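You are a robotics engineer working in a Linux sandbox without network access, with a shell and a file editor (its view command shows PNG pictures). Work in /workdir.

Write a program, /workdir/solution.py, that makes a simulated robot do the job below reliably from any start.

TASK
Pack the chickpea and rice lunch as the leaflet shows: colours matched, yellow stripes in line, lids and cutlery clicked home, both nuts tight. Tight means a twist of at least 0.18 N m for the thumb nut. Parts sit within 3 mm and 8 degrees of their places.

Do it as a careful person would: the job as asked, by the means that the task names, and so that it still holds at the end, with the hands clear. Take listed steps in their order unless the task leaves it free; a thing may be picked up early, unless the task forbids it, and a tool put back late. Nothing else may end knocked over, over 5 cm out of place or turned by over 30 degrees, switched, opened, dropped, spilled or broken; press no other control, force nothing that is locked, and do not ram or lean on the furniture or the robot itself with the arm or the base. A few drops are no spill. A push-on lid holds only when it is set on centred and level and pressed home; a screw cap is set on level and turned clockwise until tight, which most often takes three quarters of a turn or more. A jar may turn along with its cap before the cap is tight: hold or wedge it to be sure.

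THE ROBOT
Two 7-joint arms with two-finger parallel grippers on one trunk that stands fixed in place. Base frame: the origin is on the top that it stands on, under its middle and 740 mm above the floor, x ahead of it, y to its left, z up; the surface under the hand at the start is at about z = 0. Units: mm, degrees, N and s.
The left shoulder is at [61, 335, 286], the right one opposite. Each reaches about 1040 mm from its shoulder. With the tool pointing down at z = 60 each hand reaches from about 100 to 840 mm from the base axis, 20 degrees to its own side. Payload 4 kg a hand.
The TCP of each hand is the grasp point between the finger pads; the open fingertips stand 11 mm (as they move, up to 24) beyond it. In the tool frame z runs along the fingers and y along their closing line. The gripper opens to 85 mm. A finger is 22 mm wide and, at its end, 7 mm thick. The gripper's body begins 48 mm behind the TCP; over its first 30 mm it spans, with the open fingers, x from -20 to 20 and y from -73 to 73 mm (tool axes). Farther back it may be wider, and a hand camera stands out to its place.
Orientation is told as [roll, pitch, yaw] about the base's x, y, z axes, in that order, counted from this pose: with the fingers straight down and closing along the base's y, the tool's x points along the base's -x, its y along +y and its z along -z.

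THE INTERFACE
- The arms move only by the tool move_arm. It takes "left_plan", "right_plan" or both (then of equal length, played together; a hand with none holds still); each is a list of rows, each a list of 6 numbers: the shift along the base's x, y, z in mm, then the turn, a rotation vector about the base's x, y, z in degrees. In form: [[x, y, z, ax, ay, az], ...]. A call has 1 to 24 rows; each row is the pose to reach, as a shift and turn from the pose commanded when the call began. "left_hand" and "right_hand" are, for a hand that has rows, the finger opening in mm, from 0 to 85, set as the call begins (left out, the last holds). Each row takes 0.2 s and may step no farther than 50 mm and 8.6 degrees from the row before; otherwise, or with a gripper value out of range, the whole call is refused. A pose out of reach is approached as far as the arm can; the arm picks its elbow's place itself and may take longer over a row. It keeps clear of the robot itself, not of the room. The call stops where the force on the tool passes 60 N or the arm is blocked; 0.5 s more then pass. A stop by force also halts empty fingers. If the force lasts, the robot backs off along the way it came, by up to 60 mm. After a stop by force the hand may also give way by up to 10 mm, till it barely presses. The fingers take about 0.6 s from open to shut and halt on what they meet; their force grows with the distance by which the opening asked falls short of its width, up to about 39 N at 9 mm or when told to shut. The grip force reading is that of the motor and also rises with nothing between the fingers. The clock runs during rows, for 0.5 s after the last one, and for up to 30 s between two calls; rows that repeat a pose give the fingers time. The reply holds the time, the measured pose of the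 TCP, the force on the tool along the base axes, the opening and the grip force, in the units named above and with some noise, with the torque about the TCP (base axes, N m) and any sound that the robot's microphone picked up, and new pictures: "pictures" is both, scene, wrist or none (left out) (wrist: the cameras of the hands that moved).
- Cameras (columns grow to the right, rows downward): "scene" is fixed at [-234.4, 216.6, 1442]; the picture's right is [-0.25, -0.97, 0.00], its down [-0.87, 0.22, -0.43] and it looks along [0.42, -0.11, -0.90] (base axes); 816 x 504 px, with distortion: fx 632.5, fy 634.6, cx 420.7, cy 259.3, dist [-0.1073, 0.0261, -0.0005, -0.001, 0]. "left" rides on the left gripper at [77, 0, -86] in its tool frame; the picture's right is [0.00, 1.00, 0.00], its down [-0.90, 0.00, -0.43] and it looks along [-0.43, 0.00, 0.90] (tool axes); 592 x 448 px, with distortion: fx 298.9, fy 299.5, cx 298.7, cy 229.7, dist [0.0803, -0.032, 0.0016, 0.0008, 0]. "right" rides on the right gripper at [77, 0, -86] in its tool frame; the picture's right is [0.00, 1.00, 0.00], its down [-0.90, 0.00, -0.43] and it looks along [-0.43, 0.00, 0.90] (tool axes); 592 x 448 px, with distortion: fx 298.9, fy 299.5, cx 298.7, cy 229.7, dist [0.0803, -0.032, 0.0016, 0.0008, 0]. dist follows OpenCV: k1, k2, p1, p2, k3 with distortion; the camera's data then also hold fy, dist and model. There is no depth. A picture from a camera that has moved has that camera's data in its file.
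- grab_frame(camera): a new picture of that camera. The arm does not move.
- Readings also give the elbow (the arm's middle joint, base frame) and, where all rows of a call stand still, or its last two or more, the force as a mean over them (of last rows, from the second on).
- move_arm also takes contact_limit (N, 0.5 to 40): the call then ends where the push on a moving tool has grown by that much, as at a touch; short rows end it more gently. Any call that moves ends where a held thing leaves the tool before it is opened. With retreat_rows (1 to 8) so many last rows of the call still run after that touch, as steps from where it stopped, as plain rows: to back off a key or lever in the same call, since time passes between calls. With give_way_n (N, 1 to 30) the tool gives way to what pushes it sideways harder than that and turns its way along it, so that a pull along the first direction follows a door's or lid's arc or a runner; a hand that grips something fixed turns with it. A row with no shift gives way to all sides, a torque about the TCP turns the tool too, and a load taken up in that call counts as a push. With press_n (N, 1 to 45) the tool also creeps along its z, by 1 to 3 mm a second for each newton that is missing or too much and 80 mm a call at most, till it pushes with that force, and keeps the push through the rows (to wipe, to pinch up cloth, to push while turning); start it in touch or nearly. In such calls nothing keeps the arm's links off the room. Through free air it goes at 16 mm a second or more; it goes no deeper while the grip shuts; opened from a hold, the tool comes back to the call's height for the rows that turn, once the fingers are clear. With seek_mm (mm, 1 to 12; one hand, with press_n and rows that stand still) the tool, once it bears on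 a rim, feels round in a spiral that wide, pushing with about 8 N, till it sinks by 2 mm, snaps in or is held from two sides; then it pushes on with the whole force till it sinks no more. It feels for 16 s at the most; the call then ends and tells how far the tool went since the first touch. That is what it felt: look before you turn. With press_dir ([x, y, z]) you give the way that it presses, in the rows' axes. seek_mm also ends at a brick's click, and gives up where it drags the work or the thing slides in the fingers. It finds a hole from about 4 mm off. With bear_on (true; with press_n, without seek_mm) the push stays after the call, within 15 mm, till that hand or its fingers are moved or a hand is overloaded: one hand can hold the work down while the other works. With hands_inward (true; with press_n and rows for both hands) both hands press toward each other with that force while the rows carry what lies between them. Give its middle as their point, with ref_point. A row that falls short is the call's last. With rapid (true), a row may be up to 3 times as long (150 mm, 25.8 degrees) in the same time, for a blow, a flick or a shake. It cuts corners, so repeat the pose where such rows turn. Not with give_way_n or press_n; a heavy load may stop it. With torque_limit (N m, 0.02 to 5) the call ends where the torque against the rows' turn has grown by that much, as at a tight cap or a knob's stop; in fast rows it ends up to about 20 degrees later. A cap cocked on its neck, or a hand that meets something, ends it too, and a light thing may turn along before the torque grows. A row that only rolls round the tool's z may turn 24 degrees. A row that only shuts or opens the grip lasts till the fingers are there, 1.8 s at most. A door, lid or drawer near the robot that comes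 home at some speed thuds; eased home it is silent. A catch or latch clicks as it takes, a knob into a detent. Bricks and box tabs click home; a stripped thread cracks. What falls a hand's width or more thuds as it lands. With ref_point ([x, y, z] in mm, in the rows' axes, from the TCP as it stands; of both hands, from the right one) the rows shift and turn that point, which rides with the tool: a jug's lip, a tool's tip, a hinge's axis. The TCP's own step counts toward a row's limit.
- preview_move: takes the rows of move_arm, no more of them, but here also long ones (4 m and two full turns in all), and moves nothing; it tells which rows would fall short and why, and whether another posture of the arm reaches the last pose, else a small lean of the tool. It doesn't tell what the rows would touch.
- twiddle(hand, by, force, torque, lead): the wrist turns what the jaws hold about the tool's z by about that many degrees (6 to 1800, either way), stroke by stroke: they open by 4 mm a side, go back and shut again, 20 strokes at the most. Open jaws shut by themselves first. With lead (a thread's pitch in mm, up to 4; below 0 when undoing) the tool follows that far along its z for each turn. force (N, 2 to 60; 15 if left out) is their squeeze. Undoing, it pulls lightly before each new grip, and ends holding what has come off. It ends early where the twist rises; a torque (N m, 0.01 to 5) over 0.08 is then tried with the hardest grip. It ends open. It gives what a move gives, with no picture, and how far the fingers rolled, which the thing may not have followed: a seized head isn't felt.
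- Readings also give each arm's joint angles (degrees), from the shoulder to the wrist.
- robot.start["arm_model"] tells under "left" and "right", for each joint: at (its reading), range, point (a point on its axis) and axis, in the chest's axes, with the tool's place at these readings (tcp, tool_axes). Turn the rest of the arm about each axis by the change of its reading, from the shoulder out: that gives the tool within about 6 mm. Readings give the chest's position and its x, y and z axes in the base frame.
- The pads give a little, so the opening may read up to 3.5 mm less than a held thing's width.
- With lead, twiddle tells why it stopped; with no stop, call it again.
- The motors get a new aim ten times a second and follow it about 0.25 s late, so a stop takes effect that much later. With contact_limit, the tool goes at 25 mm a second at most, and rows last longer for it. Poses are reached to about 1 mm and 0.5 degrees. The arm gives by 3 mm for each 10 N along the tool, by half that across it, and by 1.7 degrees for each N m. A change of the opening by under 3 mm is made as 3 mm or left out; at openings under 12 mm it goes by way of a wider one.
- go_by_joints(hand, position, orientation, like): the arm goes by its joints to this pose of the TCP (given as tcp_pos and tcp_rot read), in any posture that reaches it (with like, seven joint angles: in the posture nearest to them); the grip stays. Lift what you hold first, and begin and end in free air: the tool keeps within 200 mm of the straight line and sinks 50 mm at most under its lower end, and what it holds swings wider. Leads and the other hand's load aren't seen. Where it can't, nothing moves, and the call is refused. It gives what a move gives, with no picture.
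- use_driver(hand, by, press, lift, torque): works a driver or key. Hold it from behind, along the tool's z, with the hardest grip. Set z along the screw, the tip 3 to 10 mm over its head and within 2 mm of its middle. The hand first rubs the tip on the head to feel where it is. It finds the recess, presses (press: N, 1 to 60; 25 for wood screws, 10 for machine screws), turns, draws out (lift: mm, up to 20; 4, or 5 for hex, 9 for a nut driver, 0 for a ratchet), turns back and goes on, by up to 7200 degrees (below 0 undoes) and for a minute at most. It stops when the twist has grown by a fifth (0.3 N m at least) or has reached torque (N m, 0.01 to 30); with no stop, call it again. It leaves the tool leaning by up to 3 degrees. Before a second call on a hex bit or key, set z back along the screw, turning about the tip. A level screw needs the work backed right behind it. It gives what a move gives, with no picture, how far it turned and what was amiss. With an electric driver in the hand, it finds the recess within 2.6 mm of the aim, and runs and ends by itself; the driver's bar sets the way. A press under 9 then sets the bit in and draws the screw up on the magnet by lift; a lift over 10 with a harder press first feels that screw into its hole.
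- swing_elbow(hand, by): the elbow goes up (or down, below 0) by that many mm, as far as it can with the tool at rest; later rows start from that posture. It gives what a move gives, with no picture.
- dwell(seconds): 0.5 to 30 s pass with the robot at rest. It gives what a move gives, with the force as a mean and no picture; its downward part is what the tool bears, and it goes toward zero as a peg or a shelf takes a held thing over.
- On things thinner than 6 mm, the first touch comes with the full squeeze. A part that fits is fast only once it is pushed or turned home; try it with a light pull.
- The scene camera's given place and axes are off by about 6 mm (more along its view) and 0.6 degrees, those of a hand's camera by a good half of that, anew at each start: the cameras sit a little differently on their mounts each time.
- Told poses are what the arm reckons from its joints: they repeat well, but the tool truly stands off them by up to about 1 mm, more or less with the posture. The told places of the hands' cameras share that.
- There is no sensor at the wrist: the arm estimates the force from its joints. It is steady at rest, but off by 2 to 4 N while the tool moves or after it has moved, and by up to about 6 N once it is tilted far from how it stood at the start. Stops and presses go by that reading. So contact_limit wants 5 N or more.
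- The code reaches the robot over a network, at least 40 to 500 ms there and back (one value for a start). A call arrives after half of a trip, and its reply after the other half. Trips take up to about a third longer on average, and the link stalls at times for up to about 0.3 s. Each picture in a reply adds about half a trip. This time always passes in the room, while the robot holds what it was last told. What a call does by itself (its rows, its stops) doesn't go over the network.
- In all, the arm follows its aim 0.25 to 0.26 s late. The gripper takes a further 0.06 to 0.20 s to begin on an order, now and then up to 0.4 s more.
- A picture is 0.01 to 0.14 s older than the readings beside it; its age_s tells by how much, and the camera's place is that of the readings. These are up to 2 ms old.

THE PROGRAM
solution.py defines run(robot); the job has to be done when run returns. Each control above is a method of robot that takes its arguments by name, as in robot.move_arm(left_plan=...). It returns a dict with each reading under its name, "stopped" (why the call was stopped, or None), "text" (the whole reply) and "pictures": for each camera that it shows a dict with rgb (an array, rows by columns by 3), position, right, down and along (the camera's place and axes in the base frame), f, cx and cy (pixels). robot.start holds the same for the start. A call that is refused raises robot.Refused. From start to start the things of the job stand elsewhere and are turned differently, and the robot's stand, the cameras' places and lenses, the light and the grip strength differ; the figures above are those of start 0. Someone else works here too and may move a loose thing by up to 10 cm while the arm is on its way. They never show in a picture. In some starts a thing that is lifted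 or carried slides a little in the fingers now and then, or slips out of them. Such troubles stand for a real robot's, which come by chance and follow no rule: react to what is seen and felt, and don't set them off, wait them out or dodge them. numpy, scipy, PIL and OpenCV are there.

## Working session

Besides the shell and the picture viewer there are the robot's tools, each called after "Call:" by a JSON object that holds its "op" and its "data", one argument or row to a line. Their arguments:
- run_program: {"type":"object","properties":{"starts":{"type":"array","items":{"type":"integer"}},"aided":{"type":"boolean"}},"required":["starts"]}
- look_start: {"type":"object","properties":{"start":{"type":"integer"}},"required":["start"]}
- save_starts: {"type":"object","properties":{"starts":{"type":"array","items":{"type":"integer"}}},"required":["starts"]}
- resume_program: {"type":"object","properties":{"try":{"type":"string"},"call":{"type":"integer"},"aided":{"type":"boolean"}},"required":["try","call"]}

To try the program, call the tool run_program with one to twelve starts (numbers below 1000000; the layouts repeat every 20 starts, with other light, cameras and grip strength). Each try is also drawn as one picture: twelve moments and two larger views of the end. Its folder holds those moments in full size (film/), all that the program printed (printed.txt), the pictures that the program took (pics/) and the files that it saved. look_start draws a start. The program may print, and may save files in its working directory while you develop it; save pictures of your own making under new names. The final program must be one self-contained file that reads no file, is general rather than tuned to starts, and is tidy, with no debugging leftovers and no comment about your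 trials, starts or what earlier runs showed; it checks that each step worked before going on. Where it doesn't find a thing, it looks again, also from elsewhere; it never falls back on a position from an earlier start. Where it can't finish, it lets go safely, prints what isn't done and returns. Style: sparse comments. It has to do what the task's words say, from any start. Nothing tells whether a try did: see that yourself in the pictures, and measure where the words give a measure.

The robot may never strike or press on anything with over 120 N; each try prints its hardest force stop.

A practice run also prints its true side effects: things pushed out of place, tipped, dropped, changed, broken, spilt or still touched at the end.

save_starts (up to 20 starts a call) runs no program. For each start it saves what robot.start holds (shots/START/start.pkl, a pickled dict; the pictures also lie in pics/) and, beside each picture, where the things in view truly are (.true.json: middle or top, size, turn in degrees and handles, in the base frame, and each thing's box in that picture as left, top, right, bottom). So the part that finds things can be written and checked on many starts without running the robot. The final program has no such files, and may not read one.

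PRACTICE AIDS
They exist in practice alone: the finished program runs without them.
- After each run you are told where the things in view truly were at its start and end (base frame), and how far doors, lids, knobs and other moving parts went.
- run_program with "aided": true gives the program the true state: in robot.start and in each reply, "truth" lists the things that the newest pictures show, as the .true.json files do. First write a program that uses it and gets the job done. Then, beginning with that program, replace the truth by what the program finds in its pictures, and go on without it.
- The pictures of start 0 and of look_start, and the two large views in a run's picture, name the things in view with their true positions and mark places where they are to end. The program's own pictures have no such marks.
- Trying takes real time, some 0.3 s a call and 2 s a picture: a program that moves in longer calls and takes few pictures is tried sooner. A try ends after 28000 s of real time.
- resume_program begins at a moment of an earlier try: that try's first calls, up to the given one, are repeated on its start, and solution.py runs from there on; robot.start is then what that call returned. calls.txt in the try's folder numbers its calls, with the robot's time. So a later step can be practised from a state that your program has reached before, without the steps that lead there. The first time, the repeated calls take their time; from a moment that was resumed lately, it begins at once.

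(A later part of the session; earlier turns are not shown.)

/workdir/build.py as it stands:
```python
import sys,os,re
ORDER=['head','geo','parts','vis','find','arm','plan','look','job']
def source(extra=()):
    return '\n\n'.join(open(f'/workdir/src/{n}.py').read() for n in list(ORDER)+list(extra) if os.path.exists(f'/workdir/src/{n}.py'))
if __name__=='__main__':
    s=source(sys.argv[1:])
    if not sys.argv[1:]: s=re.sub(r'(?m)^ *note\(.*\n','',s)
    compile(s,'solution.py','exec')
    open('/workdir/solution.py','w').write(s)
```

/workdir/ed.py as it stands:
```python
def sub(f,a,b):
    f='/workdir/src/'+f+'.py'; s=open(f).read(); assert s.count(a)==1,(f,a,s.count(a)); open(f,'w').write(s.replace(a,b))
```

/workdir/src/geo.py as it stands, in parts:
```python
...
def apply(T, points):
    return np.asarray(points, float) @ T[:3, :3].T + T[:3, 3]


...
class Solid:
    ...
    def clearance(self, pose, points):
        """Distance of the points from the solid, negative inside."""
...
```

```bash
cd /workdir && cat src/job.py
```

```text
# ---------------------------------------------------------------- the job

STEPS = (('tub',), ('lid',), ('shallow',), ('pot',), ('cap',), ('cover',), ('nut',), CUTLERY)
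SNAPS = ('lid', 'cap', *CUTLERY)
FIXED, FIRM, SLIDING = [0.01] * 6, (2, 0.5, 0.05, 0.05, 0.05, 1), (3, 0.5, 3, 0.05, 4, 1)
TIGHT = 0.35
REGRIP = 8.0
HOPS = [(0, 0)] + [(r * np.cos(a), r * np.sin(a)) for r, count in ((1.2, 6), (2.4, 10))
                   for a in np.arange(count) * 2 * np.pi / count]
Choice = namedtuple('Choice', 'cost part hand grip skew seat', defaults=[None] * 4)


class Packer(Looker):
    def __init__(self, robot):
        super().__init__(robot)
        self.failures, self.knocks = [], 0
        self.unheard, self.doubts = [], []
        self.rod_views = []
        self.set_aside, self.missed = False, None

    # ---- choosing grips and places

    def cost(self, hand, part, pose, opening):
        """How bad it is to have the hand there; infinite where it would touch or has failed twice."""
        failed = sum(ramp(max(distance(pose, at), angle(pose, at)), 30, 10)
                     for h, p, at in self.failures if h is hand and p is part)
        least = min(self.room(raised(pose, up), opening, part) for up in (0, 25, 50))
        if least < 1.5 or failed > 1.9 or self.room(pose, GRIPS[part.kind][0], part) < 0:
            return np.inf
        return 2 * ramp(least, 6, 1.5) + 0.3 * ramp(least, 20, 6) + 1.5 * failed

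    def setting(self, hand, part, hold, known=None):
        """The cheapest seat for a part that is held like this."""
        known = {} if known is None else known
        best = (np.inf, None)
        for seat in self.seats(part):
            pose = seat.pose @ inv(hold)
            key = (hand.side, *np.round(pose[:3, :3].ravel(), 2), *np.round(pose[:2, 3]))
            if key not in known:
                known[key] = hand.strain(pose) + 0.5 * hand.strain(raised(pose, 90))
                if part.kind == 'nut' and tilt_of(pose @ DOWN) > 3:
                    known[key] = np.inf
                if known[key] < np.inf:
                    known[key] += self.cost(hand, part, pose, GRIPS[part.kind][0] + 6)
            best = min(best, (known[key] + angle(pose, hand.aim) / 1500 * (hand.load is part), seat), key=lambda b: b[0])
        return best

    def choose(self, part, hands):
        """The cheapest hand and grip, with the seat that they reach, if any. A skew grip reaches none."""
        width, offers = GRIPS[part.kind][0], []
        ways = ([np.eye(4)], tipping_grips(part)) if part.tipped else ([np.eye(4), *skews(part)], grips(part))
        for hand, skew, (cost, grip) in product(hands, *ways):
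            pose = part.pose @ skew @ grip
            cost += hand.strain(pose) + 0.5 * (hand.strain(raised(pose, 60)) == np.inf) + 0.2 * (hand is not self.busy)
            offers.append((cost + (REGRIP + tilt_of(skew) / 8) * (tilt_of(skew) > 1), hand, grip, skew))
        best, known = Choice(np.inf, part), {}
        for cost, hand, grip, skew in sorted(offers, key=lambda offer: offer[0]):
            if cost >= best.cost:
                break
            lift = max(0, 1.5 - self.headroom(part.pose @ skew @ grip, width))
            grip, seat = raised(grip, min(lift, 2)), None
            cost += lift / 3 + self.cost(hand, part, part.pose @ skew @ grip, width + 12)
            if cost < best.cost and tilt_of(skew) < 1 and not part.tipped:
                extra, seat = self.setting(hand, part, inv(grip), known)
                cost += min(extra, REGRIP)
            if cost < best.cost:
                best = Choice(cost, part, hand, grip, skew, seat)
        return best

    def clearing(self, hand):
        """A free spot on the mat where the load can be put down and taken anew, or else the place it came from."""
        part, chart = hand.load, self.ground.chart
        free = self.ground.mat.copy()
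        for other in self.parts:
            at = other.last if other.pose is None else other.pose
            if other is not part and at is not None:
                free &= ~chart.footprint(other, at, LEEWAY * (self.box_moved and other in self.packed))
        space = CELL * cv2.distanceTransform(np.uint8(free), cv2.DIST_L2, 5)
        points = np.vstack([part.skin[::4] * share for share in (1, 0.6, 0.2)])
        onward = [min((h.ease(seat.pose) for seat in self.seats(part)), default=0) for h in self.hands]
        offers = []
        for x, y, yaw in product(range(230, 560, 25), range(-300, 600, 25), range(0, 360, 30)):
            place = shift(x, y, MAT) @ turn(z=yaw)
            room, pose = space[chart.cells(apply(place, points))].min(), place @ inv(hand.hold)
            if room > 10:
                again = min(h.ease(pose) + cost for h, cost in zip(self.hands, onward))
                failed = sum(ramp(distance(pose, at), 250, 0) for h, p, at in self.failures if h is hand and p is part)
                offers.append((hand.strain(pose) + min(again, REGRIP) + 2 * ramp(room, 70, 10) + failed
                               + distance(place, self.deep.pose) / 500 + distance(pose, hand.aim) / 1000, place))
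        for cost, place in sorted(offers, key=lambda offer: offer[0]):
            if cost + self.cost(hand, part, place @ inv(hand.hold), GRIPS[part.kind][0] + 12) < np.inf:
                return place
        return part.last

    @contextmanager
    def attempt(self, hand, part, pose):
        """Counts any trouble against this pose of the hand."""
        try:
            yield
        except Trouble:
            self.failures.append((hand, part, pose))
            raise

    # ---- taking

    def fetch(self, parts):
        """Goes for the easiest of the parts; tells whether a hand can get at any."""
        cost, part, hand, grip, skew, seat = min((self.choose(p, self.hands) for p in parts), key=lambda c: c.cost)
        if cost == np.inf:
            return False
        note('=====', part.name, cost, hand.side, grip, tilt_of(skew), seat is not None)
        with self.attempt(hand, part, part.pose @ skew @ grip):
            self.rod_views = []
            if seat and part.colour == 'teal':
                over = tool(*self.deep.pose[:2, 3], ROD_TOP, yaw_of(seat.pose @ grip))
                self.rod_views = [self.travel(hand, self.viewpoint(hand, over, 110, -15), 85, look=True)]
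            self.inspect(hand, part, skew @ grip)
        choice = self.choose(part, [hand])
        if choice.hand:
            with self.attempt(hand, part, part.pose @ choice.skew @ choice.grip):
                self.grasp(hand, part, choice.grip, choice.skew)
        return True

    def make_room(self, part):
        """Takes a neighbour away from a part that no hand can get at, or else has the part looked at anew."""
        self.failures = []
        near = [p for p in self.standing(part) if p not in self.packed
                and distance(p.pose, part.pose) < p.radius + part.radius + 30]
        note('make room', part.name, [p.name for p in near])
        if near and self.fetch(near):
            self.set_aside = True
        else:
            part.lose(part.pose)

    def inspect(self, hand, part, grip):
        """Measures the part from two near views on the way down to it."""
        if part.tipped:
            grip = tool(0, 0, part.height + 15, yaw_of(grip))
        views = [self.travel(hand, self.viewpoint(hand, part.pose @ grip, 110, 45), 85, look=True)]
        obstacles = self.obstacles(part, part.pose)
        part.pose, support = fit(part, views, part.pose, (8, 8, 1, 1, 1, 8), (8, 4, 2), obstacles)
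        if support > 0.3:
            views.append(self.travel(hand, self.viewpoint(hand, part.pose @ grip, 60, -10), look=True))
            part.pose, support = self.measure(part, views, obstacles)
        if support > 0.3 and part in self.searches and part.kind in LIES and sum(flipped(part, v) for v in views) > 0:
            part.flip()
            note('FLIP', part.name, part.lie[:3, 2])
            part.pose, support = self.measure(part, views, obstacles)
        if support < 0.45:
            part.lose(part.pose)
            raise Trouble(f'the {part.name} is not where it was')

    def grasp(self, hand, part, grip, skew):
        width, pose = GRIPS[part.kind][0], part.pose @ skew @ grip
        self.travel(hand, raised(pose, 60), width + 14)
        hand.way(hand.from_polar(np.r_[450, -25 * hand.sign, 200, hand.polar(pose)[3], 0, 0, 0]), lambda at: at[2, 3] > 150)
        if not hand.reaches([hand.aim, pose]):
            raise Trouble(f'the {hand.side} arm cannot get down to the {part.name}')
        hand.go(raised(pose, 25))
        # A low part that the last grip missed is taken with the fingertips down on the ground.
        lowest = raised(pose, -5 * (part is self.missed and part.height < 15))
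        stopped = hand.play(paced([hand.aim, lowest], 6) + [lowest], look=True, contact_limit=8)
        if stopped and hand.pose[2, 3] > pose[2, 3] + 5.5:
            note('met', pose, hand.pose, hand.read('force'), hand.view() and '')
            part.lose(part.pose)
            raise Trouble(f'the fingers met something at the {part.name}')
        seen, support = fit(part, [hand.view()], part.pose, (2, 2, 0.05, 0.05, 0.05, 2), (5, 3, 1.5),
                            self.obstacles(part, pose))
        note('before', inv(part.pose) @ seen, support, bool(stopped), distance(hand.pose, pose))
        if not part.tipped and (support < 0.3 and tilt_of(skew) < 1 or distance(seen, part.pose) > 4):
            part.lose(part.pose)
            raise Trouble(f'the {part.name} is not between the fingers')
        hand.play([raised(hand.aim, 1.5 if stopped else 0)] * 3, 0, look=True)
        note('grip', part.name, hand.read('finger_gap'), hand.read('grip_force'), hand.read('force'))
        if not max(width / 2, width - 4 - 5 * part.tipped) < hand.read('finger_gap') < width + 4 + tilt_of(skew) / 6:
            hand.play([hand.aim] * 2, min(width + 14, 85))
            part.lose(part.pose)
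            self.missed = part
            raise Trouble(f'the grip missed the {part.name}')
        off = inv(hand.pose) @ part.pose @ skew @ grip
        hand.load, hand.hold = part, twist(off[:3, 3] * (1, 0, 1), rotvec(off) * (0, 1, 0)) @ inv(grip)
        part.lose(part.pose)
        hand.hold = hand.fit_load(hand.view(), FIRM, (3, 1.5, 1))[0]
        note('held', (hand.hold @ grip)[:3, 3])
        askew = hand.read('finger_gap') > width + 1.2 or tilt_of(part.last if part.kind == 'nut' else skew) > 1
        self.set_aside, self.missed = askew or part.tipped or part is self.missed, None
        if hand.feel(raised(hand.aim, 25), 18, 4):
            self.release(hand)
            raise Trouble(f'the {part.name} is caught')
        if part.tipped:
            hand.hold = hand.hold @ part.lie
            hand.hold = hand.hold @ inv(part.lay(righted(part.lie, grip)).lie)

    def check_hold(self, hand, view):
        """Follows a load that has slid in the fingers; tells whether it is still held well enough."""
        _, still = hand.fit_load(view, FIXED, (1,))
        firm, support = hand.fit_load(view, FIRM, (2, 1, 1))
        free, best = max((hand.fit_load(view, SLIDING, (4, 2, 1, 1), sunk) for sunk in (0, -3, 3, 7)), key=lambda f: f[1])
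        note('hold', still, firm[:3, 3] - hand.hold[:3, 3], support, free[:3, 3] - hand.hold[:3, 3], angle(free, hand.hold), best)
        slid = still < 0.5 * best or still < 0.15
        if slid or hand.load.period and best > support + 0.12:
            hand.hold = free
        elif support > still + 0.08:
            hand.hold = firm
        view.load = [(solid, view.tool @ hand.hold) for solid in hand.load.solids]
        self.set_aside |= slid
        return not self.set_aside

    # ---- setting

    def release(self, hand):
        part, hand.load = hand.load, None
        part.pose = hand.pose @ hand.hold
        hand.play([hand.aim] * 2, GRIPS[part.kind][0] + 7)
        hand.go(raised(hand.aim, 30), step=15)

    def put_down(self, hand):
        part = hand.load
        pose = self.clearing(hand) @ inv(hand.hold)
        note('put down', part.name, pose)
        with self.attempt(hand, part, pose):
            self.travel(hand, raised(pose, 60))
            hand.go(raised(pose, 15), step=20)
            hand.feel(raised(pose, -12), 6)
        self.release(hand)
        part.pose = levelled(part.pose, MAT)

    def set_back(self, hand):
        hand.feel(raised(hand.aim, -5 - (hand.pose @ hand.hold)[2, 3]), 6, 4)
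        self.release(hand)

    def outlook(self, hand, seat):
        """A pose over the seat from which the camera sees it past the load."""
        view, offers = copy.copy(hand.seen), []
        for x, y in ((0, 0), (-35, 0), (-60, 0), (15, 30), (15, -30), (15, 70), (15, -70)):
            with suppress(Trouble):
                view.tool = self.viewpoint(hand, seat.pose @ inv(hand.hold) @ shift(x, y), seat.entry + 20)
                view.load = [(solid, view.tool @ hand.hold) for solid in hand.load.solids]
                near = apply(seat.host.pose, seat.guide.skin)
                near = near[np.linalg.norm(near - seat.pose[:3, 3], axis=1) < hand.load.radius + 30]
                merit = np.sqrt(np.mean(view.within(view.project(near)) & ~view.hidden(near, ())))
                merit += np.sqrt(shown(view, self.deep, self.deep.pose, ())) - np.hypot(x, y) / 400
                offers.append((merit, view.tool))
        if not offers:
            raise Trouble('there is no room over the box')
        return max(offers, key=lambda offer: offer[0])[1]

    def deliver(self, hand):
        part = hand.load
        seat = self.setting(hand, part, hand.hold)[1]
        if seat is None or self.box_moved or self.set_aside:
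            return self.put_down(hand)
        with self.attempt(hand, part, seat.pose @ inv(hand.hold)):
            views = [self.travel(hand, self.outlook(hand, seat), look=True)]
            if not self.check_hold(hand, views[0]) or self.setting(hand, part, hand.hold)[1] is None:
                return self.put_down(hand)
            self.box_moved = not self.measure_box(views)
            if self.box_moved:
                raise Trouble('the box is not where it was')
            views.append(self.travel(hand, raised(seat.pose, seat.entry + 8) @ inv(hand.hold), look=True))
            if not self.check_hold(hand, views[1]):
                return self.put_down(hand)
            self.measure_box(views)
            self.measure_seat(self.rod_views + views, seat)
            self.lower(hand, seat)
        if part.kind == 'nut':
            return self.run_down(hand, seat)
        home = part.kind not in SNAPS or self.press(hand)
        self.release(hand)
        self.check_seat(hand, part, seat)
        if not home:
            self.unheard.append(part)
            if self.unheard.count(part) < 3:
                self.packed.remove(part)
                raise Trouble(f'the {part.name} did not click home')
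            self.doubts.append(f'the {part.name} was not heard to click home')

    def lower(self, hand, seat):
        """Lets the load down into its seat, and feels round for the way in where it stands on an edge."""
        kind = hand.load.kind
        rest = {'lid': 4.5, 'cap': 4.5, 'fork': 6, 'spoon': 6, 'nut': 8}.get(kind, 3)

        def height():
            return (inv(seat.pose) @ hand.pose @ hand.hold)[2, 3]

        for x, y in HOPS:
            goal = shift(x, y) @ seat.pose @ inv(hand.hold)
            above = raised(goal, seat.entry + 2.5)
            hand.follow([hand.aim, raised(hand.aim, max(0, above[2, 3] - hand.aim[2, 3])), above], step=8)
            if not hand.feel(raised(goal, max(seat.entry - 5, 0)), 6, 1) and seat.entry > 20:
                hand.feel(raised(goal, 5), 8, 4)
            note('  hop', x, y, inv(seat.pose) @ hand.pose @ hand.hold, hand.read('force'))
            if height() < seat.entry - 2.5 and not hand.heard:
                hand.feel(raised(goal, -8), 7, 1.5)
                note('  down', inv(seat.pose) @ hand.pose @ hand.hold, hand.read('force'))
            if height() < rest or hand.heard:
                return
        self.set_aside = True
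        hand.go(raised(hand.aim, seat.entry + 10 - height()), step=8)
        raise Trouble(f'the {hand.load.name} does not go into its place')

    def press(self, hand):
        """Presses the load home, harder each time; tells whether it was heard to snap."""
        for force in (14, 24, 34):
            if hand.heard:
                break
            hand.feel(raised(hand.aim, -force - 6), force)
            note('  press', force, hand.pose @ hand.hold, hand.heard)
        return hand.heard

    def check_seat(self, hand, part, seat):
        """Counts the part as packed once a picture shows it in its place."""
        part.pose = seat.pose
        over = tool(*seat.pose[:3, 3], yaw_of(hand.aim))
        for up, back in ((100, 0), (140, 40)):
            view = self.travel(hand, self.viewpoint(hand, over, up, back), 85, look=True)
            self.packed.append(part)
            self.measure_box([view])
            self.packed.pop()
            pose, support = fit(part, [view], seat.pose, SEATED, (3, 1.5, 1), self.obstacles(part, seat.pose))
            note('RESULT', part.name, inv(seat.pose) @ pose, support)
            if support > 0.4 and distance(pose, seat.pose) < 3:
                part.pose = pose
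                self.packed.append(part)
                return
        part.lose(seat.pose)
        raise Trouble(f'the {part.name} is not seen in its place')

    # ---- the nuts

    def upright(self, hand, nut, roll):
        """The hand over a rod, with its fingertips just above the cover's ear."""
        x, y = nut.pose[:2, 3]
        z = MAT + DEEP + SHALLOW + EAR + 5 + fingertip(GRIPS['nut'][0])
        return tool(x, y, z, hand.polar(tool(x, y, z, 0))[1] + roll)

    def roll_to(self, hand, nut, roll):
        hand.roll(hand.wound() - roll)
        hand.go(self.upright(hand, nut, roll), step=5)

    def run_down(self, hand, seat):
        """Spins a nut most of the way down. Tightened alone, it would lever the cover off the other rod."""
        nut, width = hand.load, GRIPS['nut'][0]
        hand.load, nut.pose = None, shift(*(hand.pose @ hand.hold)[:2, 3], seat.pose[2, 3] + 2)
        left = 4.5 * 360
        for _ in range(12):
            start = hand.wound()
            hand.roll(np.clip(start - 75, 5, left), torque_limit=0.5)
            left -= start - hand.wound()
            note('    turned', left, hand.read('force'), hand.read('moment'), hand.pose, hand.read('joint angles'))
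            hand.play([hand.aim], width + 9)
            if left < 20:
                break
            self.roll_to(hand, nut, 285)
            hand.play([hand.aim], 0)
            if abs(hand.read('finger_gap') - width) > 3.5:
                hand.play([hand.aim], width + 14)
                hand.go(raised(hand.aim, 40), step=15)
                nut.lose(nut.pose)
                raise Trouble('the nut has come off its rod')
        self.packed.append(nut)
        hand.go(raised(hand.aim, 40), width + 12, step=15)

    def tighten(self, nut):
        """Twists a nut tight; tells how far the fingers rolled until then."""
        width = GRIPS['nut'][0]
        if self.box_moved:
            self.find_box()
        hand = min(self.hands, key=lambda h: h.ease(nut.pose) + 0.3 * (h is not self.busy))
        view = self.travel(hand, self.viewpoint(hand, self.upright(hand, nut, 240), 55, 10), 85, look=True)
        self.box_moved = not self.measure_box([view])
        ear = self.deep.pose @ shift(np.sign(apply(inv(self.deep.pose), nut.pose[:3, 3])[0]) * ROD)
        guess = shift(*ear[:2, 3], nut.pose[2, 3])
        nut.pose, support = fit(nut, [view], guess, (0.7, 0.7, 3, 0.01, 0.01, 0.01), (4, 2, 1))
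        note('nut', guess, nut.pose, support)
        if self.box_moved or support < 0.35:
            nut.pose = guess
            raise Trouble('the nut is not seen on its rod')
        pose = self.upright(hand, nut, 240)
        hand.go(raised(pose, 25), width + 14)
        stopped, turned = hand.play(paced([hand.aim, pose], 6), contact_limit=8), 0.0
        while not stopped and turned < 8 * 360:
            self.roll_to(hand, nut, 240)
            hand.take(self.robot.twiddle(hand=hand.side, by=180, torque=TIGHT, lead=1.0), moved=True)
            stopped, turned = hand.reply['stopped'], turned + max(hand.reply['fingers rolled'], 1)
            note('  twiddle', hand.reply['fingers rolled'], hand.reply['strokes'], stopped, hand.pose, hand.wound(), hand.read('joint angles'), hand.read('moment'))
        hand.play([hand.aim], width + 14)
        hand.go(raised(hand.aim, 40), step=15)
        if 'torque asked' not in (stopped or ''):
            raise Trouble('the nut did not get tight')
        return turned

    def tighten_both(self):
        """Tightens the nuts in turn until one is found still tight after the other."""
        nuts, tight = self.packed[:-3:-1], 0
        for k in range(8):
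            try:
                turned = self.tighten(nuts[k % 2])
                note('===== tighten', turned)
                tight += 1
                if tight > 2 and turned < 60:
                    return
            except (Trouble, self.robot.Refused) as trouble:
                self.report(trouble)
                tight = 0
        if tight < 2:
            self.doubts.append('the nuts are not both tight')

    # ---- the steps

    def report(self, trouble):
        note('TROUBLE', trouble)
        self.knocks += isinstance(trouble, Blocked)
        if self.knocks > 3 or self.vain_searches > 5:
            raise trouble
        print(f'{trouble}; trying again')

    def install(self, parts):
        """Packs one of these parts."""
        for _ in range(32):
            try:
                if self.busy.load:
                    self.deliver(self.busy)
                elif self.box_moved:
                    self.find_box()
                elif lost := [p for p in (parts if self.vain_searches else self.loose()) if p.pose is None]:
                    self.locate(lost[0])
                elif not self.fetch(parts):
                    self.make_room(parts[0])
            except (Trouble, self.robot.Refused) as trouble:
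                self.report(trouble)
            if self.packed[-1] in parts:
                return
        raise Trouble(f'the {parts[0].name} could not be packed')

    def pack(self):
        self.take_stock()
        for kinds in STEPS:
            while parts := [p for p in self.loose() if p.kind in kinds]:
                self.install(parts)
            if kinds == ('nut',):
                self.tighten_both()

    def finish(self):
        """Puts down what is still held and takes the hand away."""
        hand = self.busy
        for way in (self.put_down, self.set_back, self.release):
            if hand and hand.load:
                with suppress(Trouble, self.robot.Refused):
                    way(hand)
        if hand:
            with suppress(Trouble, self.robot.Refused):
                self.travel(hand, hand.park)


def run(robot):
    packer = Packer(robot)
    try:
        packer.pack()
    except Exception as trouble:
        print(f'Giving up: {trouble}.')
    packer.finish()
    undone = [f'the {part.name} is not packed' for part in packer.loose()] + packer.doubts
    print('Not done: ' + '; '.join(undone) + '.' if undone else 'The lunch is packed.')
```

```bash
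cd /workdir && cat t42.py && cat ed.py && cat sm.sh && python3 - <<'E'
from ed import sub
sub('find',"""        top = apply(pose, [(0, 0, part.height)])
        buried = any(solid.clearance(at, top)[0] < -4 for solid, at in obstacles)
""","""        core = apply(pose, [(0, 0, part.height), (0, 0, 0.65 * part.height)])
        buried = any(solid.clearance(at, core).min() < -4 for solid, at in obstacles)
""")
E
export OMP_NUM_THREADS=1 OPENBLAS_NUM_THREADS=1; time python3 t42.py 2>&1 | tail -30
```

```text
from lib import *
import sys
def state(run,k):
    raw=pickle.load(open(f'runs/{run}/views.pkl','rb')); V=runviews(run)
    J=Packer(R); J.ground=Ground(Chart(first(run)))
    for p,(n,pose,pk) in zip(J.parts,raw[k]['parts']): p.pose=pose
    J.packed+=[p for kinds in STEPS for p,(n,pose,pk) in zip(J.parts,raw[k]['parts']) if pk and p.kind in kinds]
    for v in V:
        v.mount=next(u.mount for u in V[k:]+V[k::-1] if u.side==v.side)
    return J,V
def trial(run,ids,name,last):
    J,V=state(run,ids[0]); part=[p for p in J.parts if p.name==name and p.pose is None][0]; part.last=shift(*last)
    g=search.__globals__; old=g['spot']
    def sp(*a):
        for o in old(*a):
            if o[1].name==name: print('   offer %.2f'%o[0],o[1].lie[:3,2].round(),o[2][:3,3],round(yaw_of(o[2])),round(tilt_of(o[2])))
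            yield o
    g['spot']=sp; t=time.time()
    J.pick_out(part,[V[i] for i in ids]); g['spot']=old
    print(run,ids,name,None if part.pose is None else (part.lie[:3,2].round(),part.pose[:3,3],yaw_of(part.pose),tilt_of(part.pose)),round(time.time()-t,1))
    return J,V,part
if __name__=="__main__":
    trial("034_start119",[96,97],"orange pot",(480,-90,100))
    trial('034_start125',[142,143],'nut',(400,100,100))
    trial('026_start81',list(range(37,48)),'white tub',(418,98,100))
    trial('033_start5',[174,175],'orange cap',(450,100,100))
def sub(f,a,b):
    f='/workdir/src/'+f+'.py'; s=open(f).read(); assert s.count(a)==1,(f,a,s.count(a)); open(f,'w').write(s.replace(a,b))
for d in runs/$1_*; do echo "## $d $(tail -1 $d/calls.txt | cut -d' ' -f1-3) $(grep -c '^  view' $d/log.txt) views, $(grep -c RESULT $d/log.txt) results, $(grep -c '^  hop' $d/log.txt) hops, $(grep ^cpu $d/log.txt)"; awk '/^=====/{c=$2" "$3} /TROUBLE|FAULT|^blocked|^met|make room|gone|put down|Error|find box|located|thud|crack|passed its|held thing/{print "   ["c"] "$0}' $d/log.txt | cut -c1-170 | head -${2:-14}; done
   offer 0.72 [0. 0. 1.] [ 287.39 -111.54    8.2 ] -3 12
   offer 1.06 [1. 0. 0.] [ 282.73 -110.36    3.17] -13 2
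   offer 0.76 [ 0.  0. -1.] [ 287.65 -111.41    8.26] -1 13
034_start119 [96, 97] orange pot (array([1., 0., 0.]), array([ 282.73, -110.36,    3.17]), np.float64(-12.735124611832932), np.float64(1.5232633157847428)) 0.8
034_start125 [142, 143] nut None 3.3
   offer 0.93 [ 0.  0. -1.] [303.86  63.43   6.99] 105 3
   offer 0.77 [ 0. -1.  0.] [300.    61.06   5.96] 106 7
026_start81 [37, 38, 39, 40, 41, 42, 43, 44, 45, 46, 47] white tub (array([ 0.,  0., -1.]), array([303.86,  63.43,   6.99]), np.float64(105.23935799186586), np.float64(3.4882094738625353)) 3.3
   offer 0.74 [1. 0. 0.] [446.6   77.1   72.39] 91 8
   offer 0.74 [1. 0. 0.] [446.13  77.02  78.46] 92 6
033_start5 [174, 175] orange cap (array([1., 0., 0.]), array([446.6 ,  77.1 ,  72.39]), np.float64(91.03208180796915), np.float64(7.687990588274595)) 3.6
real	0m21.386s
user	0m19.582s
sys	0m2.070s
```

```bash
cd /workdir && python3 build.py x_log x_tip && mkdir -p v/src_036 && cp src/*.py v/src_036/
```

```text
(no output)
```

Call:
{"op": "run_program", "data": {
  "starts": [0,1,2,3,5,7,8,9]
}}

```text
start 0: the program ran to its end; ended at 3085 s after 1402 calls; force stops 0; side effects: none; picture: runs/036_start0/film.png
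truly, at the start (base frame, mm): deep lunch tier middle [473.0, 60.0, 70.0], turned -90.0 degrees; rice tub middle [333.0, 495.0, 29.0], turned -30.0 degrees; chickpea tub middle [536.0, 249.0, 29.0], turned 96.0 degrees; shallow lunch tier middle [535.0, 394.0, 28.0], turned -166.0 degrees; cilantro pot middle [380.0, -239.0, 21.0], turned 98.0 degrees; lemon pot middle [321.0, -27.0, 21.0], turned 116.0 degrees; yogurt pot middle [369.0, -338.0, 21.0], turned -103.0 degrees; chili pot middle [375.0, 99.0, 21.0], turned 12.0 degrees; lunch box cover middle [475.0, -240.0, 24.0], turned -90.0 degrees; rice tub lid middle [202.0, 119.0, 12.0], turned 46.0 degrees; chickpea tub lid middle [218.0, 320.0, 12.0], turned -121.0 degrees; green pot cap middle [276.0, -160.0, 12.0], turned 37.0 degrees; yellow pot cap middle [178.0, -234.0, 10.0], turned 119.0 degrees; blue pot cap middle [281.0, -397.0, 9.0], turned 151.0 degrees; orange pot cap middle [183.0, -133.0, 10.0], turned -23.0 degrees; lunch spoon middle [210.0, -7.0, 12.0], turned 165.0 degrees
truly, at the end (base frame, mm): deep lunch tier middle [473.0, 59.0, 70.0], turned -91.0 degrees; shallow lunch tier middle [474.0, 59.0, 90.0], turned -91.0 degrees; lunch box cover middle [473.0, 59.0, 130.0], turned -91.0 degrees; lunch spoon middle [437.0, 61.0, 123.0], turned -92.0 degrees; lunch fork middle [509.0, 59.0, 123.0], turned -91.0 degrees; thumb nut middle [470.0, -47.0, 127.0], turned 78.0 degrees; thumb nut middle [476.0, 165.0, 127.0], turned -114.0 degrees; leaflet middle [-152.0, 772.0, 363.0], turned 180.0 degrees; address label middle [220.0, -692.0, 75.0], turned -90.0 degrees; chickpea carton middle [48.0, -742.0, 21.0], turned 0.0 degrees; brown carton left wall middle [115.0, -907.0, 9.0],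 turned to 2.0 degrees (shut 90.0, open 0.0); label feeder middle [246.0, -693.0, 38.0], turned -90.0 degrees; rice box middle [48.0, -643.0, 20.0], turned 3.0 degrees; brown carton left bottom flap middle [25.0, -907.0, 9.0], turned to 0.0 degrees (shut 90.0, open 0.0); brown carton left top flap middle [205.0, -907.0, 9.0], turned to 0.0 degrees (shut 90.0, open 0.0); brown carton middle [115.0, -943.0, 2.0], turned -90.0 degrees
truly, parts that move: brown carton left wall turns from 90 (shut) to 0 (open) degrees: 2 at the start, 2 to 2 on the way, 2 at the end; brown carton left bottom flap turns from 90 (shut) to 0 (open) degrees: 0 at the start, 0 to 0 on the way, 0 at the end; brown carton left top flap turns from 90 (shut) to 0 (open) degrees: 0 at the start, 0 to 0 on the way, 0 at the end
The lunch is packed.

start 1: the program ran to its end; ended at 1099 s after 494 calls; force stops 0; side effects: none; picture: runs/036_start1/film.png
truly, at the start (base frame, mm): deep lunch tier middle [473.0, 160.0, 70.0], turned -90.0 degrees; rice tub middle [305.0, 622.0, 27.0], turned 156.0 degrees; chickpea tub middle [237.0, 468.0, 29.0], turned -83.0 degrees; shallow lunch tier middle [549.0, 442.0, 28.0], turned -6.0 degrees; cilantro pot middle [260.0, -62.0, 21.0], turned -76.0 degrees; lemon pot middle [284.0, 270.0, 21.0], turned 123.0 degrees; yogurt pot middle [177.0, -68.0, 19.0], turned -69.0 degrees; chili pot middle [276.0, -171.0, 21.0], turned 41.0 degrees; lunch box cover middle [473.0, -154.0, 24.0], turned -90.0 degrees; rice tub lid middle [197.0, 85.0, 12.0], turned -87.0 degrees; chickpea tub lid middle [305.0, 373.0, 12.0], turned -92.0 degrees; green pot cap middle [364.0, 156.0, 12.0], turned -91.0 degrees; yellow pot cap middle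 [207.0, -135.0, 12.0], turned 165.0 degrees; blue pot cap middle [194.0, 16.0, 12.0], turned -173.0 degrees; orange pot cap middle [339.0, -244.0, 12.0], turned 34.0 degrees; lunch spoon middle [208.0, 178.0, 12.0], turned 7.0 degrees
truly, at the end (base frame, mm): 
Giving up: the white tub could not be packed.
Not done: the shallow is not packed; the cover is not packed; the white lid is not packed; the red lid is not packed; the white tub is not packed; the

start 2: the program ran to its end; ended at 1748 s after 724 calls; force stops 0; side effects: none; picture: runs/036_start2/film.png
truly, at the start (base frame, mm): deep lunch tier middle [473.0, 160.0, 70.0], turned -90.0 degrees; rice tub middle [342.0, 559.0, 29.0], turned -124.0 degrees; chickpea tub middle [195.0, 458.0, 29.0], turned 15.0 degrees; shallow lunch tier middle [499.0, 439.0, 28.0], turned -99.0 degrees; cilantro pot middle [359.0, -62.0, 21.0], turned 23.0 degrees; lemon pot middle [367.0, 141.0, 21.0], turned 82.0 degrees; yogurt pot middle [278.0, -135.0, 21.0], turned 153.0 degrees; chili pot middle [275.0, -293.0, 18.0], turned 86.0 degrees; lunch box cover middle [475.0, -140.0, 24.0], turned -90.0 degrees; rice tub lid middle [187.0, 354.0, 12.0], turned 90.0 degrees; chickpea tub lid middle [242.0, 268.0, 12.0], turned -106.0 degrees; green pot cap middle [178.0, -198.0, 10.0], turned -149.0 degrees; yellow pot cap middle [337.0, -249.0, 12.0], turned -25.0 degrees; blue pot cap middle [198.0, -275.0, 10.0], turned 153.0 degrees; orange pot cap middle [264.0, -11.0, 12.0], turned 9.0 degrees; lunch spoon middle [220.0, 183.0, 12.0], turned -168.0 degrees
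truly, at the end (base frame, mm): deep lunch tier middle [473.0, 160.0, 70.0], turned -90.0 degrees; shallow lunch tier middle [473.0, 160.0, 90.0], turned -90.0 degrees; cilantro pot middle [448.0, 204.0, 87.0], turned -149.0 degrees; lemon pot middle [447.0, 115.0, 87.0], turned -167.0 degrees; yogurt pot middle [443.0, 161.0, 87.0], turned 25.0 degrees; chili pot middle [499.0, 114.0, 87.0], turned 162.0 degrees; lunch box cover middle [475.0, -140.0, 24.0], turned -90.0 degrees; green pot cap middle [178.0, -198.0, 10.0], turned -149.0 degrees; yellow pot cap middle [392.0, -23.0, 12.0], turned -97.0 degrees; blue pot cap middle [198.0, -275.0, 10.0], turned 153.0 degrees; orange pot cap middle [264.0, -11.0, 12.0], turned 9.0 degrees; lunch spoon middle [220.0, 183.0, 12.0], turned -168.0 degrees; lunch fork middle [378.0, 245.0, 12.0], turned -80.0 degrees; thumb nut middle [561.0, 240.0, 14.0], turned -176.0 degrees; thumb nut middle [206.0, 59.0, 14.0], turned 151.0 degrees; brown carton left wall middle [115.0, -807.0, 9.0], turned to 2.0 degrees (shut 90.0, open 0.0)
truly, parts that move: brown carton left wall turns from 90 (shut) to 0 (open) degrees: 2 at the start, 2 to 2 on the way, 2 at the end
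Giving up: the blue pot could not be packed.
Not done: the cover is not packed; the orange cap is not packed; the blue cap is not packed; the yellow cap is not packed; the green cap is not packed

start 3: the program ran to its end; ended at 507 s after 254 calls; force stops 0; side effects: none; picture: runs/036_start3/film.png
truly, at the start (base frame, mm): deep lunch tier middle [473.0, 160.0, 70.0], turned -90.0 degrees; rice tub middle [277.0, 572.0, 29.0], turned -121.0 degrees; chickpea tub middle [181.0, 373.0, 28.0], turned 54.0 degrees; shallow lunch tier middle [556.0, 509.0, 28.0], turned 171.0 degrees; cilantro pot middle [226.0, -156.0, 21.0], turned -174.0 degrees; lemon pot middle [383.0, 187.0, 21.0], turned 0.0 degrees; yogurt pot middle [344.0, -267.0, 21.0], turned -176.0 degrees; chili pot middle [182.0, 175.0, 19.0], turned -3.0 degrees; lunch box cover middle [475.0, -140.0, 24.0], turned -90.0 degrees; rice tub lid middle [305.0, 285.0, 12.0], turned -92.0 degrees; chickpea tub lid middle [305.0, 373.0, 12.0], turned -92.0 degrees; green pot cap middle [249.0, 29.0, 12.0], turned -173.0 degrees; yellow pot cap middle [184.0, -272.0, 9.0], turned -82.0 degrees; blue pot cap middle [318.0, -81.0, 12.0], turned 118.0 degrees; orange pot cap middle [187.0, -80.0, 11.0], turned 74.0 degrees; lunch spoon middle [259.0, 163.0, 12.0], turned 90.0 degrees
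truly, at the end (base frame, mm): deep lunch tier middle [473.0, 160.0, 70.0], turned -90.0 degrees; rice tub middle [441.0, 149.0, 44.0], turned 145.0 degrees; chickpea tub middle [306.0, 502.0, 29.0], turned 89.0 degrees; shallow lunch tier middle [556.0, 509.0, 28.0], turned 171.0 degrees; cilantro pot middle [226.0, -156.0, 21.0], turned -174.0 degrees; lemon pot middle [383.0, 187.0, 21.0], turned 0.0 degrees; yogurt pot middle [344.0, -267.0, 21.0], turned -176.0 degrees; chili pot middle [182.0, 175.0, 19.0], turned -3.0 degrees; lunch box cover middle [475.0, -140.0, 24.0], turned -90.0 degrees; rice tub lid middle [305.0, 285.0, 12.0], turned -92.0 degrees; chickpea tub lid middle [305.0, 373.0, 12.0], turned -92.0 degrees; green pot cap middle [249.0, 29.0, 12.0], turned -173.0 degrees; yellow pot cap middle [184.0, -272.0, 9.0], turned -82.0 degrees; blue pot cap middle [318.0, -49.0, 12.0], turned -17.0 degrees; orange pot cap middle [187.0, -80.0, 11.0], turned 74.0 degrees; lunch spoon middle [259.0, 163.0, 12.0], turned 90.0 degrees
Giving up: the left arm did not get through.
Not done: the shallow is not packed; the cover is not packed; the white lid is not packed; the red lid is not packed; the white tub is not packed; the

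start 5: the program ran to its end; ended at 2133 s after 1088 calls; force stops 0; side effects: none; picture: runs/036_start5/film.png
truly, at the start (base frame, mm): deep lunch tier middle [473.0, 160.0, 70.0], turned -90.0 degrees; rice tub middle [238.0, 605.0, 28.0], turned 106.0 degrees; chickpea tub middle [267.0, 495.0, 29.0], turned 57.0 degrees; shallow lunch tier middle [500.0, 428.0, 28.0], turned -178.0 degrees; cilantro pot middle [404.0, -17.0, 21.0], turned 102.0 degrees; lemon pot middle [262.0, 159.0, 21.0], turned -7.0 degrees; yogurt pot middle [178.0, -240.0, 19.0], turned 178.0 degrees; chili pot middle [177.0, 221.0, 19.0], turned -137.0 degrees; lunch box cover middle [451.0, -195.0, 24.0], turned -81.0 degrees; rice tub lid middle [305.0, 285.0, 12.0], turned -92.0 degrees; chickpea tub lid middle [305.0, 373.0, 12.0], turned -92.0 degrees; green pot cap middle [308.0, -58.0, 12.0], turned 168.0 degrees; yellow pot cap middle [331.0, -287.0, 10.0], turned -8.0 degrees; blue pot cap middle [225.0, -87.0, 12.0], turned 31.0 degrees; orange pot cap middle [243.0, -302.0, 6.0], turned -166.0 degrees; lunch spoon middle [186.0, 21.0, 11.0], turned -38.0 degrees
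truly, at the end (base frame, mm): deep lunch tier middle [474.0, 160.0, 70.0], turned -90.0 degrees; shallow lunch tier middle [474.0, 160.0, 90.0], turned -90.0 degrees; cilantro pot middle [449.0, 205.0, 87.0], turned -160.0 degrees; lemon pot middle [448.0, 115.0, 87.0], turned -22.0 degrees; yogurt pot middle [501.0, 205.0, 87.0], turned 28.0 degrees; chili pot middle [499.0, 115.0, 87.0], turned 77.0 degrees; lunch box cover middle [451.0, -195.0, 24.0], turned -81.0 degrees; green pot cap middle [504.0, -25.0, 27.0], turned -88.0 degrees; yellow pot cap middle [448.0, 115.0, 100.0], turned 35.0 degrees; blue pot cap middle [501.0, 205.0, 100.0], turned -153.0 degrees; orange pot cap middle [499.0, 115.0, 100.0], turned 87.0 degrees; lunch spoon middle [186.0, 21.0, 11.0], turned -38.0 degrees; lunch fork middle [315.0, 140.0, 12.0], turned -90.0 degrees; thumb nut middle [182.0, 355.0, 11.0], turned -172.0 degrees; thumb nut middle [349.0, -2.0, 14.0], turned 101.0 degrees; leaflet middle [-157.0, 877.0, 363.0], turned -179.0 degrees
Giving up: the green cap could not be packed.
Not done: the cover is not packed; the green cap is not packed; the spoon is not packed; the fork is not packed; the nut is not packed; the nut is not

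start 7: the program ran to its end; ended at 2048 s after 1104 calls; force stops 0; side effects: none; picture: runs/036_start7/film.png
truly, at the start (base frame, mm): deep lunch tier middle [473.0, 160.0, 70.0], turned -90.0 degrees; rice tub middle [281.0, 596.0, 29.0], turned -89.0 degrees; chickpea tub middle [311.0, 430.0, 29.0], turned 175.0 degrees; shallow lunch tier middle [533.0, 461.0, 28.0], turned -67.0 degrees; cilantro pot middle [335.0, -120.0, 21.0], turned -15.0 degrees; lemon pot middle [403.0, -302.0, 15.0], turned 153.0 degrees; yogurt pot middle [335.0, -266.0, 21.0], turned 3.0 degrees; chili pot middle [201.0, 74.0, 21.0], turned 148.0 degrees; lunch box cover middle [475.0, -140.0, 24.0], turned -90.0 degrees; rice tub lid middle [345.0, 316.0, 12.0], turned -102.0 degrees; chickpea tub lid middle [179.0, 392.0, 11.0], turned 100.0 degrees; green pot cap middle [311.0, -21.0, 12.0], turned -149.0 degrees; yellow pot cap middle [197.0, -250.0, 12.0], turned -104.0 degrees; blue pot cap middle [174.0, -59.0, 9.0], turned 52.0 degrees; orange pot cap middle [278.0, -184.0, 12.0], turned 75.0 degrees; lunch spoon middle [255.0, 141.0, 12.0], turned -90.0 degrees
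truly, at the end (base frame, mm): deep lunch tier middle [473.0, 158.0, 70.0], turned -90.0 degrees; shallow lunch tier middle [474.0, 158.0, 90.0], turned -90.0 degrees; lunch box cover middle [473.0, 159.0, 130.0], turned -90.0 degrees; lunch spoon middle [255.0, 141.0, 12.0], turned -90.0 degrees; lunch fork middle [344.0, 137.0, 12.0], turned 76.0 degrees; thumb nut middle [459.0, 94.0, 129.0], turned 150.0 degrees; thumb nut middle [472.0, 52.0, 129.0], turned 65.0 degrees; leaflet middle [-154.0, 877.0, 363.0], turned -179.0 degrees; brown carton left wall middle [115.0, -807.0, 9.0], turned to 2.0 degrees (shut 90.0, open 0.0); brown carton left bottom flap middle [25.0, -807.0, 9.0], turned to 0.0 degrees (shut 90.0, open 0.0); address label middle [220.0, -592.0, 75.0], turned -90.0 degrees; brown carton front bottom flap middle [21.0, -843.0, 2.0], turned to 0.0 degrees (shut 90.0, open 0.0); brown carton left top flap middle [205.0, -807.0, 9.0], turned to 0.0 degrees (shut 90.0, open 0.0); chickpea carton middle [48.0, -643.0, 21.0], turned 0.0 degrees; brown carton front top flap middle [209.0, -843.0, 2.0], turned to 0.0 degrees (shut 90.0, open 0.0); label feeder middle [246.0, -593.0, 38.0], turned -90.0 degrees
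truly, parts that move: brown carton left wall turns from 90 (shut) to 0 (open) degrees: 2 at the start, 2 to 2 on the way, 2 at the end; brown carton left bottom flap turns from 90 (shut) to 0 (open) degrees: 0 at the start, 0 to 0 on the way, 0 at the end; brown carton front bottom flap turns from 90 (shut) to 0 (open) degrees: 0 at the start, 0 to 0 on the way, 0 at the end; brown carton left top flap turns from 90 (shut) to 0 (open) degrees: 0 at the start, 0 to 0 on the way, 0 at the end; brown carton front top flap turns from 90 (shut) to 0 (open) degrees: 0 at the start, 0 to 0 on the way, 0 at the end
Giving up: the nut is nowhere to be seen.
Not done: the spoon is not packed; the fork is not packed; the nut is not packed.

start 8: the program ran to its end; ended at 875 s after 522 calls; force stops 0; side effects: none; picture: runs/036_start8/film.png
truly, at the start (base frame, mm): deep lunch tier middle [475.0, 191.0, 70.0], turned -90.0 degrees; chickpea tub middle [334.0, 471.0, 29.0], turned -35.0 degrees; shallow lunch tier middle [515.0, 526.0, 28.0], turned -100.0 degrees; cilantro pot middle [352.0, -137.0, 21.0], turned 4.0 degrees; lemon pot middle [419.0, 28.0, 21.0], turned -150.0 degrees; yogurt pot middle [361.0, -202.0, 21.0], turned 138.0 degrees; chili pot middle [219.0, -298.0, 15.0], turned -124.0 degrees; lunch box cover middle [480.0, -174.0, 24.0], turned -97.0 degrees; rice tub lid middle [179.0, 201.0, 10.0], turned 7.0 degrees; chickpea tub lid middle [181.0, 447.0, 11.0], turned -84.0 degrees; green pot cap middle [193.0, -2.0, 12.0], turned 12.0 degrees; yellow pot cap middle [194.0, 99.0, 12.0], turned -120.0 degrees; blue pot cap middle [348.0, -25.0, 12.0], turned -62.0 degrees; orange pot cap middle [261.0, -3.0, 12.0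], turned -9.0 degrees; lunch spoon middle [257.0, 172.0, 12.0], turned -90.0 degrees; lunch fork middle [357.0, 140.0, 12.0], turned -72.0 degrees
truly, at the end (base frame, mm): deep lunch tier middle [475.0, 191.0, 70.0], turned -90.0 degrees; rice tub middle [476.0, 233.0, 33.0], turned 90.0 degrees; chickpea tub middle [357.0, 450.0, 55.0], turned -90.0 degrees; shallow lunch tier middle [515.0, 526.0, 28.0], turned -100.0 degrees; cilantro pot middle [352.0, -137.0, 21.0], turned 4.0 degrees; lemon pot middle [430.0, -1.0, 25.0], turned -90.0 degrees; yogurt pot middle [361.0, -202.0, 21.0], turned 138.0 degrees; chili pot middle [219.0, -298.0, 15.0], turned -124.0 degrees; lunch box cover middle [480.0, -174.0, 24.0], turned -97.0 degrees; rice tub lid middle [179.0, 201.0, 10.0], turned 7.0 degrees; chickpea tub lid middle [181.0, 447.0, 11.0], turned -84.0 degrees; green pot cap middle [193.0, -2.0, 12.0], turned 12.0 degrees; yellow pot cap middle [194.0, 99.0, 12.0], turned -120.0 degrees; blue pot cap middle [348.0, -25.0, 12.0], turned -62.0 degrees; orange pot cap middle [261.0, -3.0, 12.0], turned -9.0 degrees; lunch spoon middle [257.0, 172.0, 12.0], turned -90.0 degrees
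Giving up: the red tub could not be packed.
Not done: the shallow is not packed; the cover is not packed; the white lid is not packed; the red lid is not packed; the red tub is not packed; the o

start 9: the program ran to its end; ended at 1920 s after 813 calls; force stops 0; side effects: none; picture: runs/036_start9/film.png
truly, at the start (base frame, mm): deep lunch tier middle [473.0, 160.0, 70.0], turned -90.0 degrees; rice tub middle [328.0, 626.0, 27.0], turned 136.0 degrees; chickpea tub middle [182.0, 305.0, 28.0], turned 51.0 degrees; shallow lunch tier middle [520.0, 456.0, 28.0], turned 167.0 degrees; cilantro pot middle [323.0, -178.0, 21.0], turned -177.0 degrees; lemon pot middle [377.0, 0.0, 21.0], turned 160.0 degrees; yogurt pot middle [343.0, -253.0, 21.0], turned -26.0 degrees; chili pot middle [178.0, -158.0, 19.0], turned 138.0 degrees; lunch box cover middle [475.0, -140.0, 24.0], turned -90.0 degrees; rice tub lid middle [305.0, 285.0, 12.0], turned -92.0 degrees; chickpea tub lid middle [252.0, 482.0, 12.0], turned -102.0 degrees; yellow pot cap middle [240.0, -254.0, 12.0], turned 104.0 degrees; orange pot cap middle [330.0, -66.0, 12.0], turned -169.0 degrees; lunch spoon middle [253.0, 108.0, 12.0], turned 78.0 degrees; lunch fork middle [315.0, 141.0, 12.0], turned -90.0 degrees; thumb nut middle [566.0, 312.0, 14.0], turned 158.0 degrees
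truly, at the end (base frame, mm): 
Giving up: the blue pot could not be packed.
Not done: the cover is not packed; the orange cap is not packed; the blue cap is not packed; the yellow cap is not packed; the green cap is not packed
```

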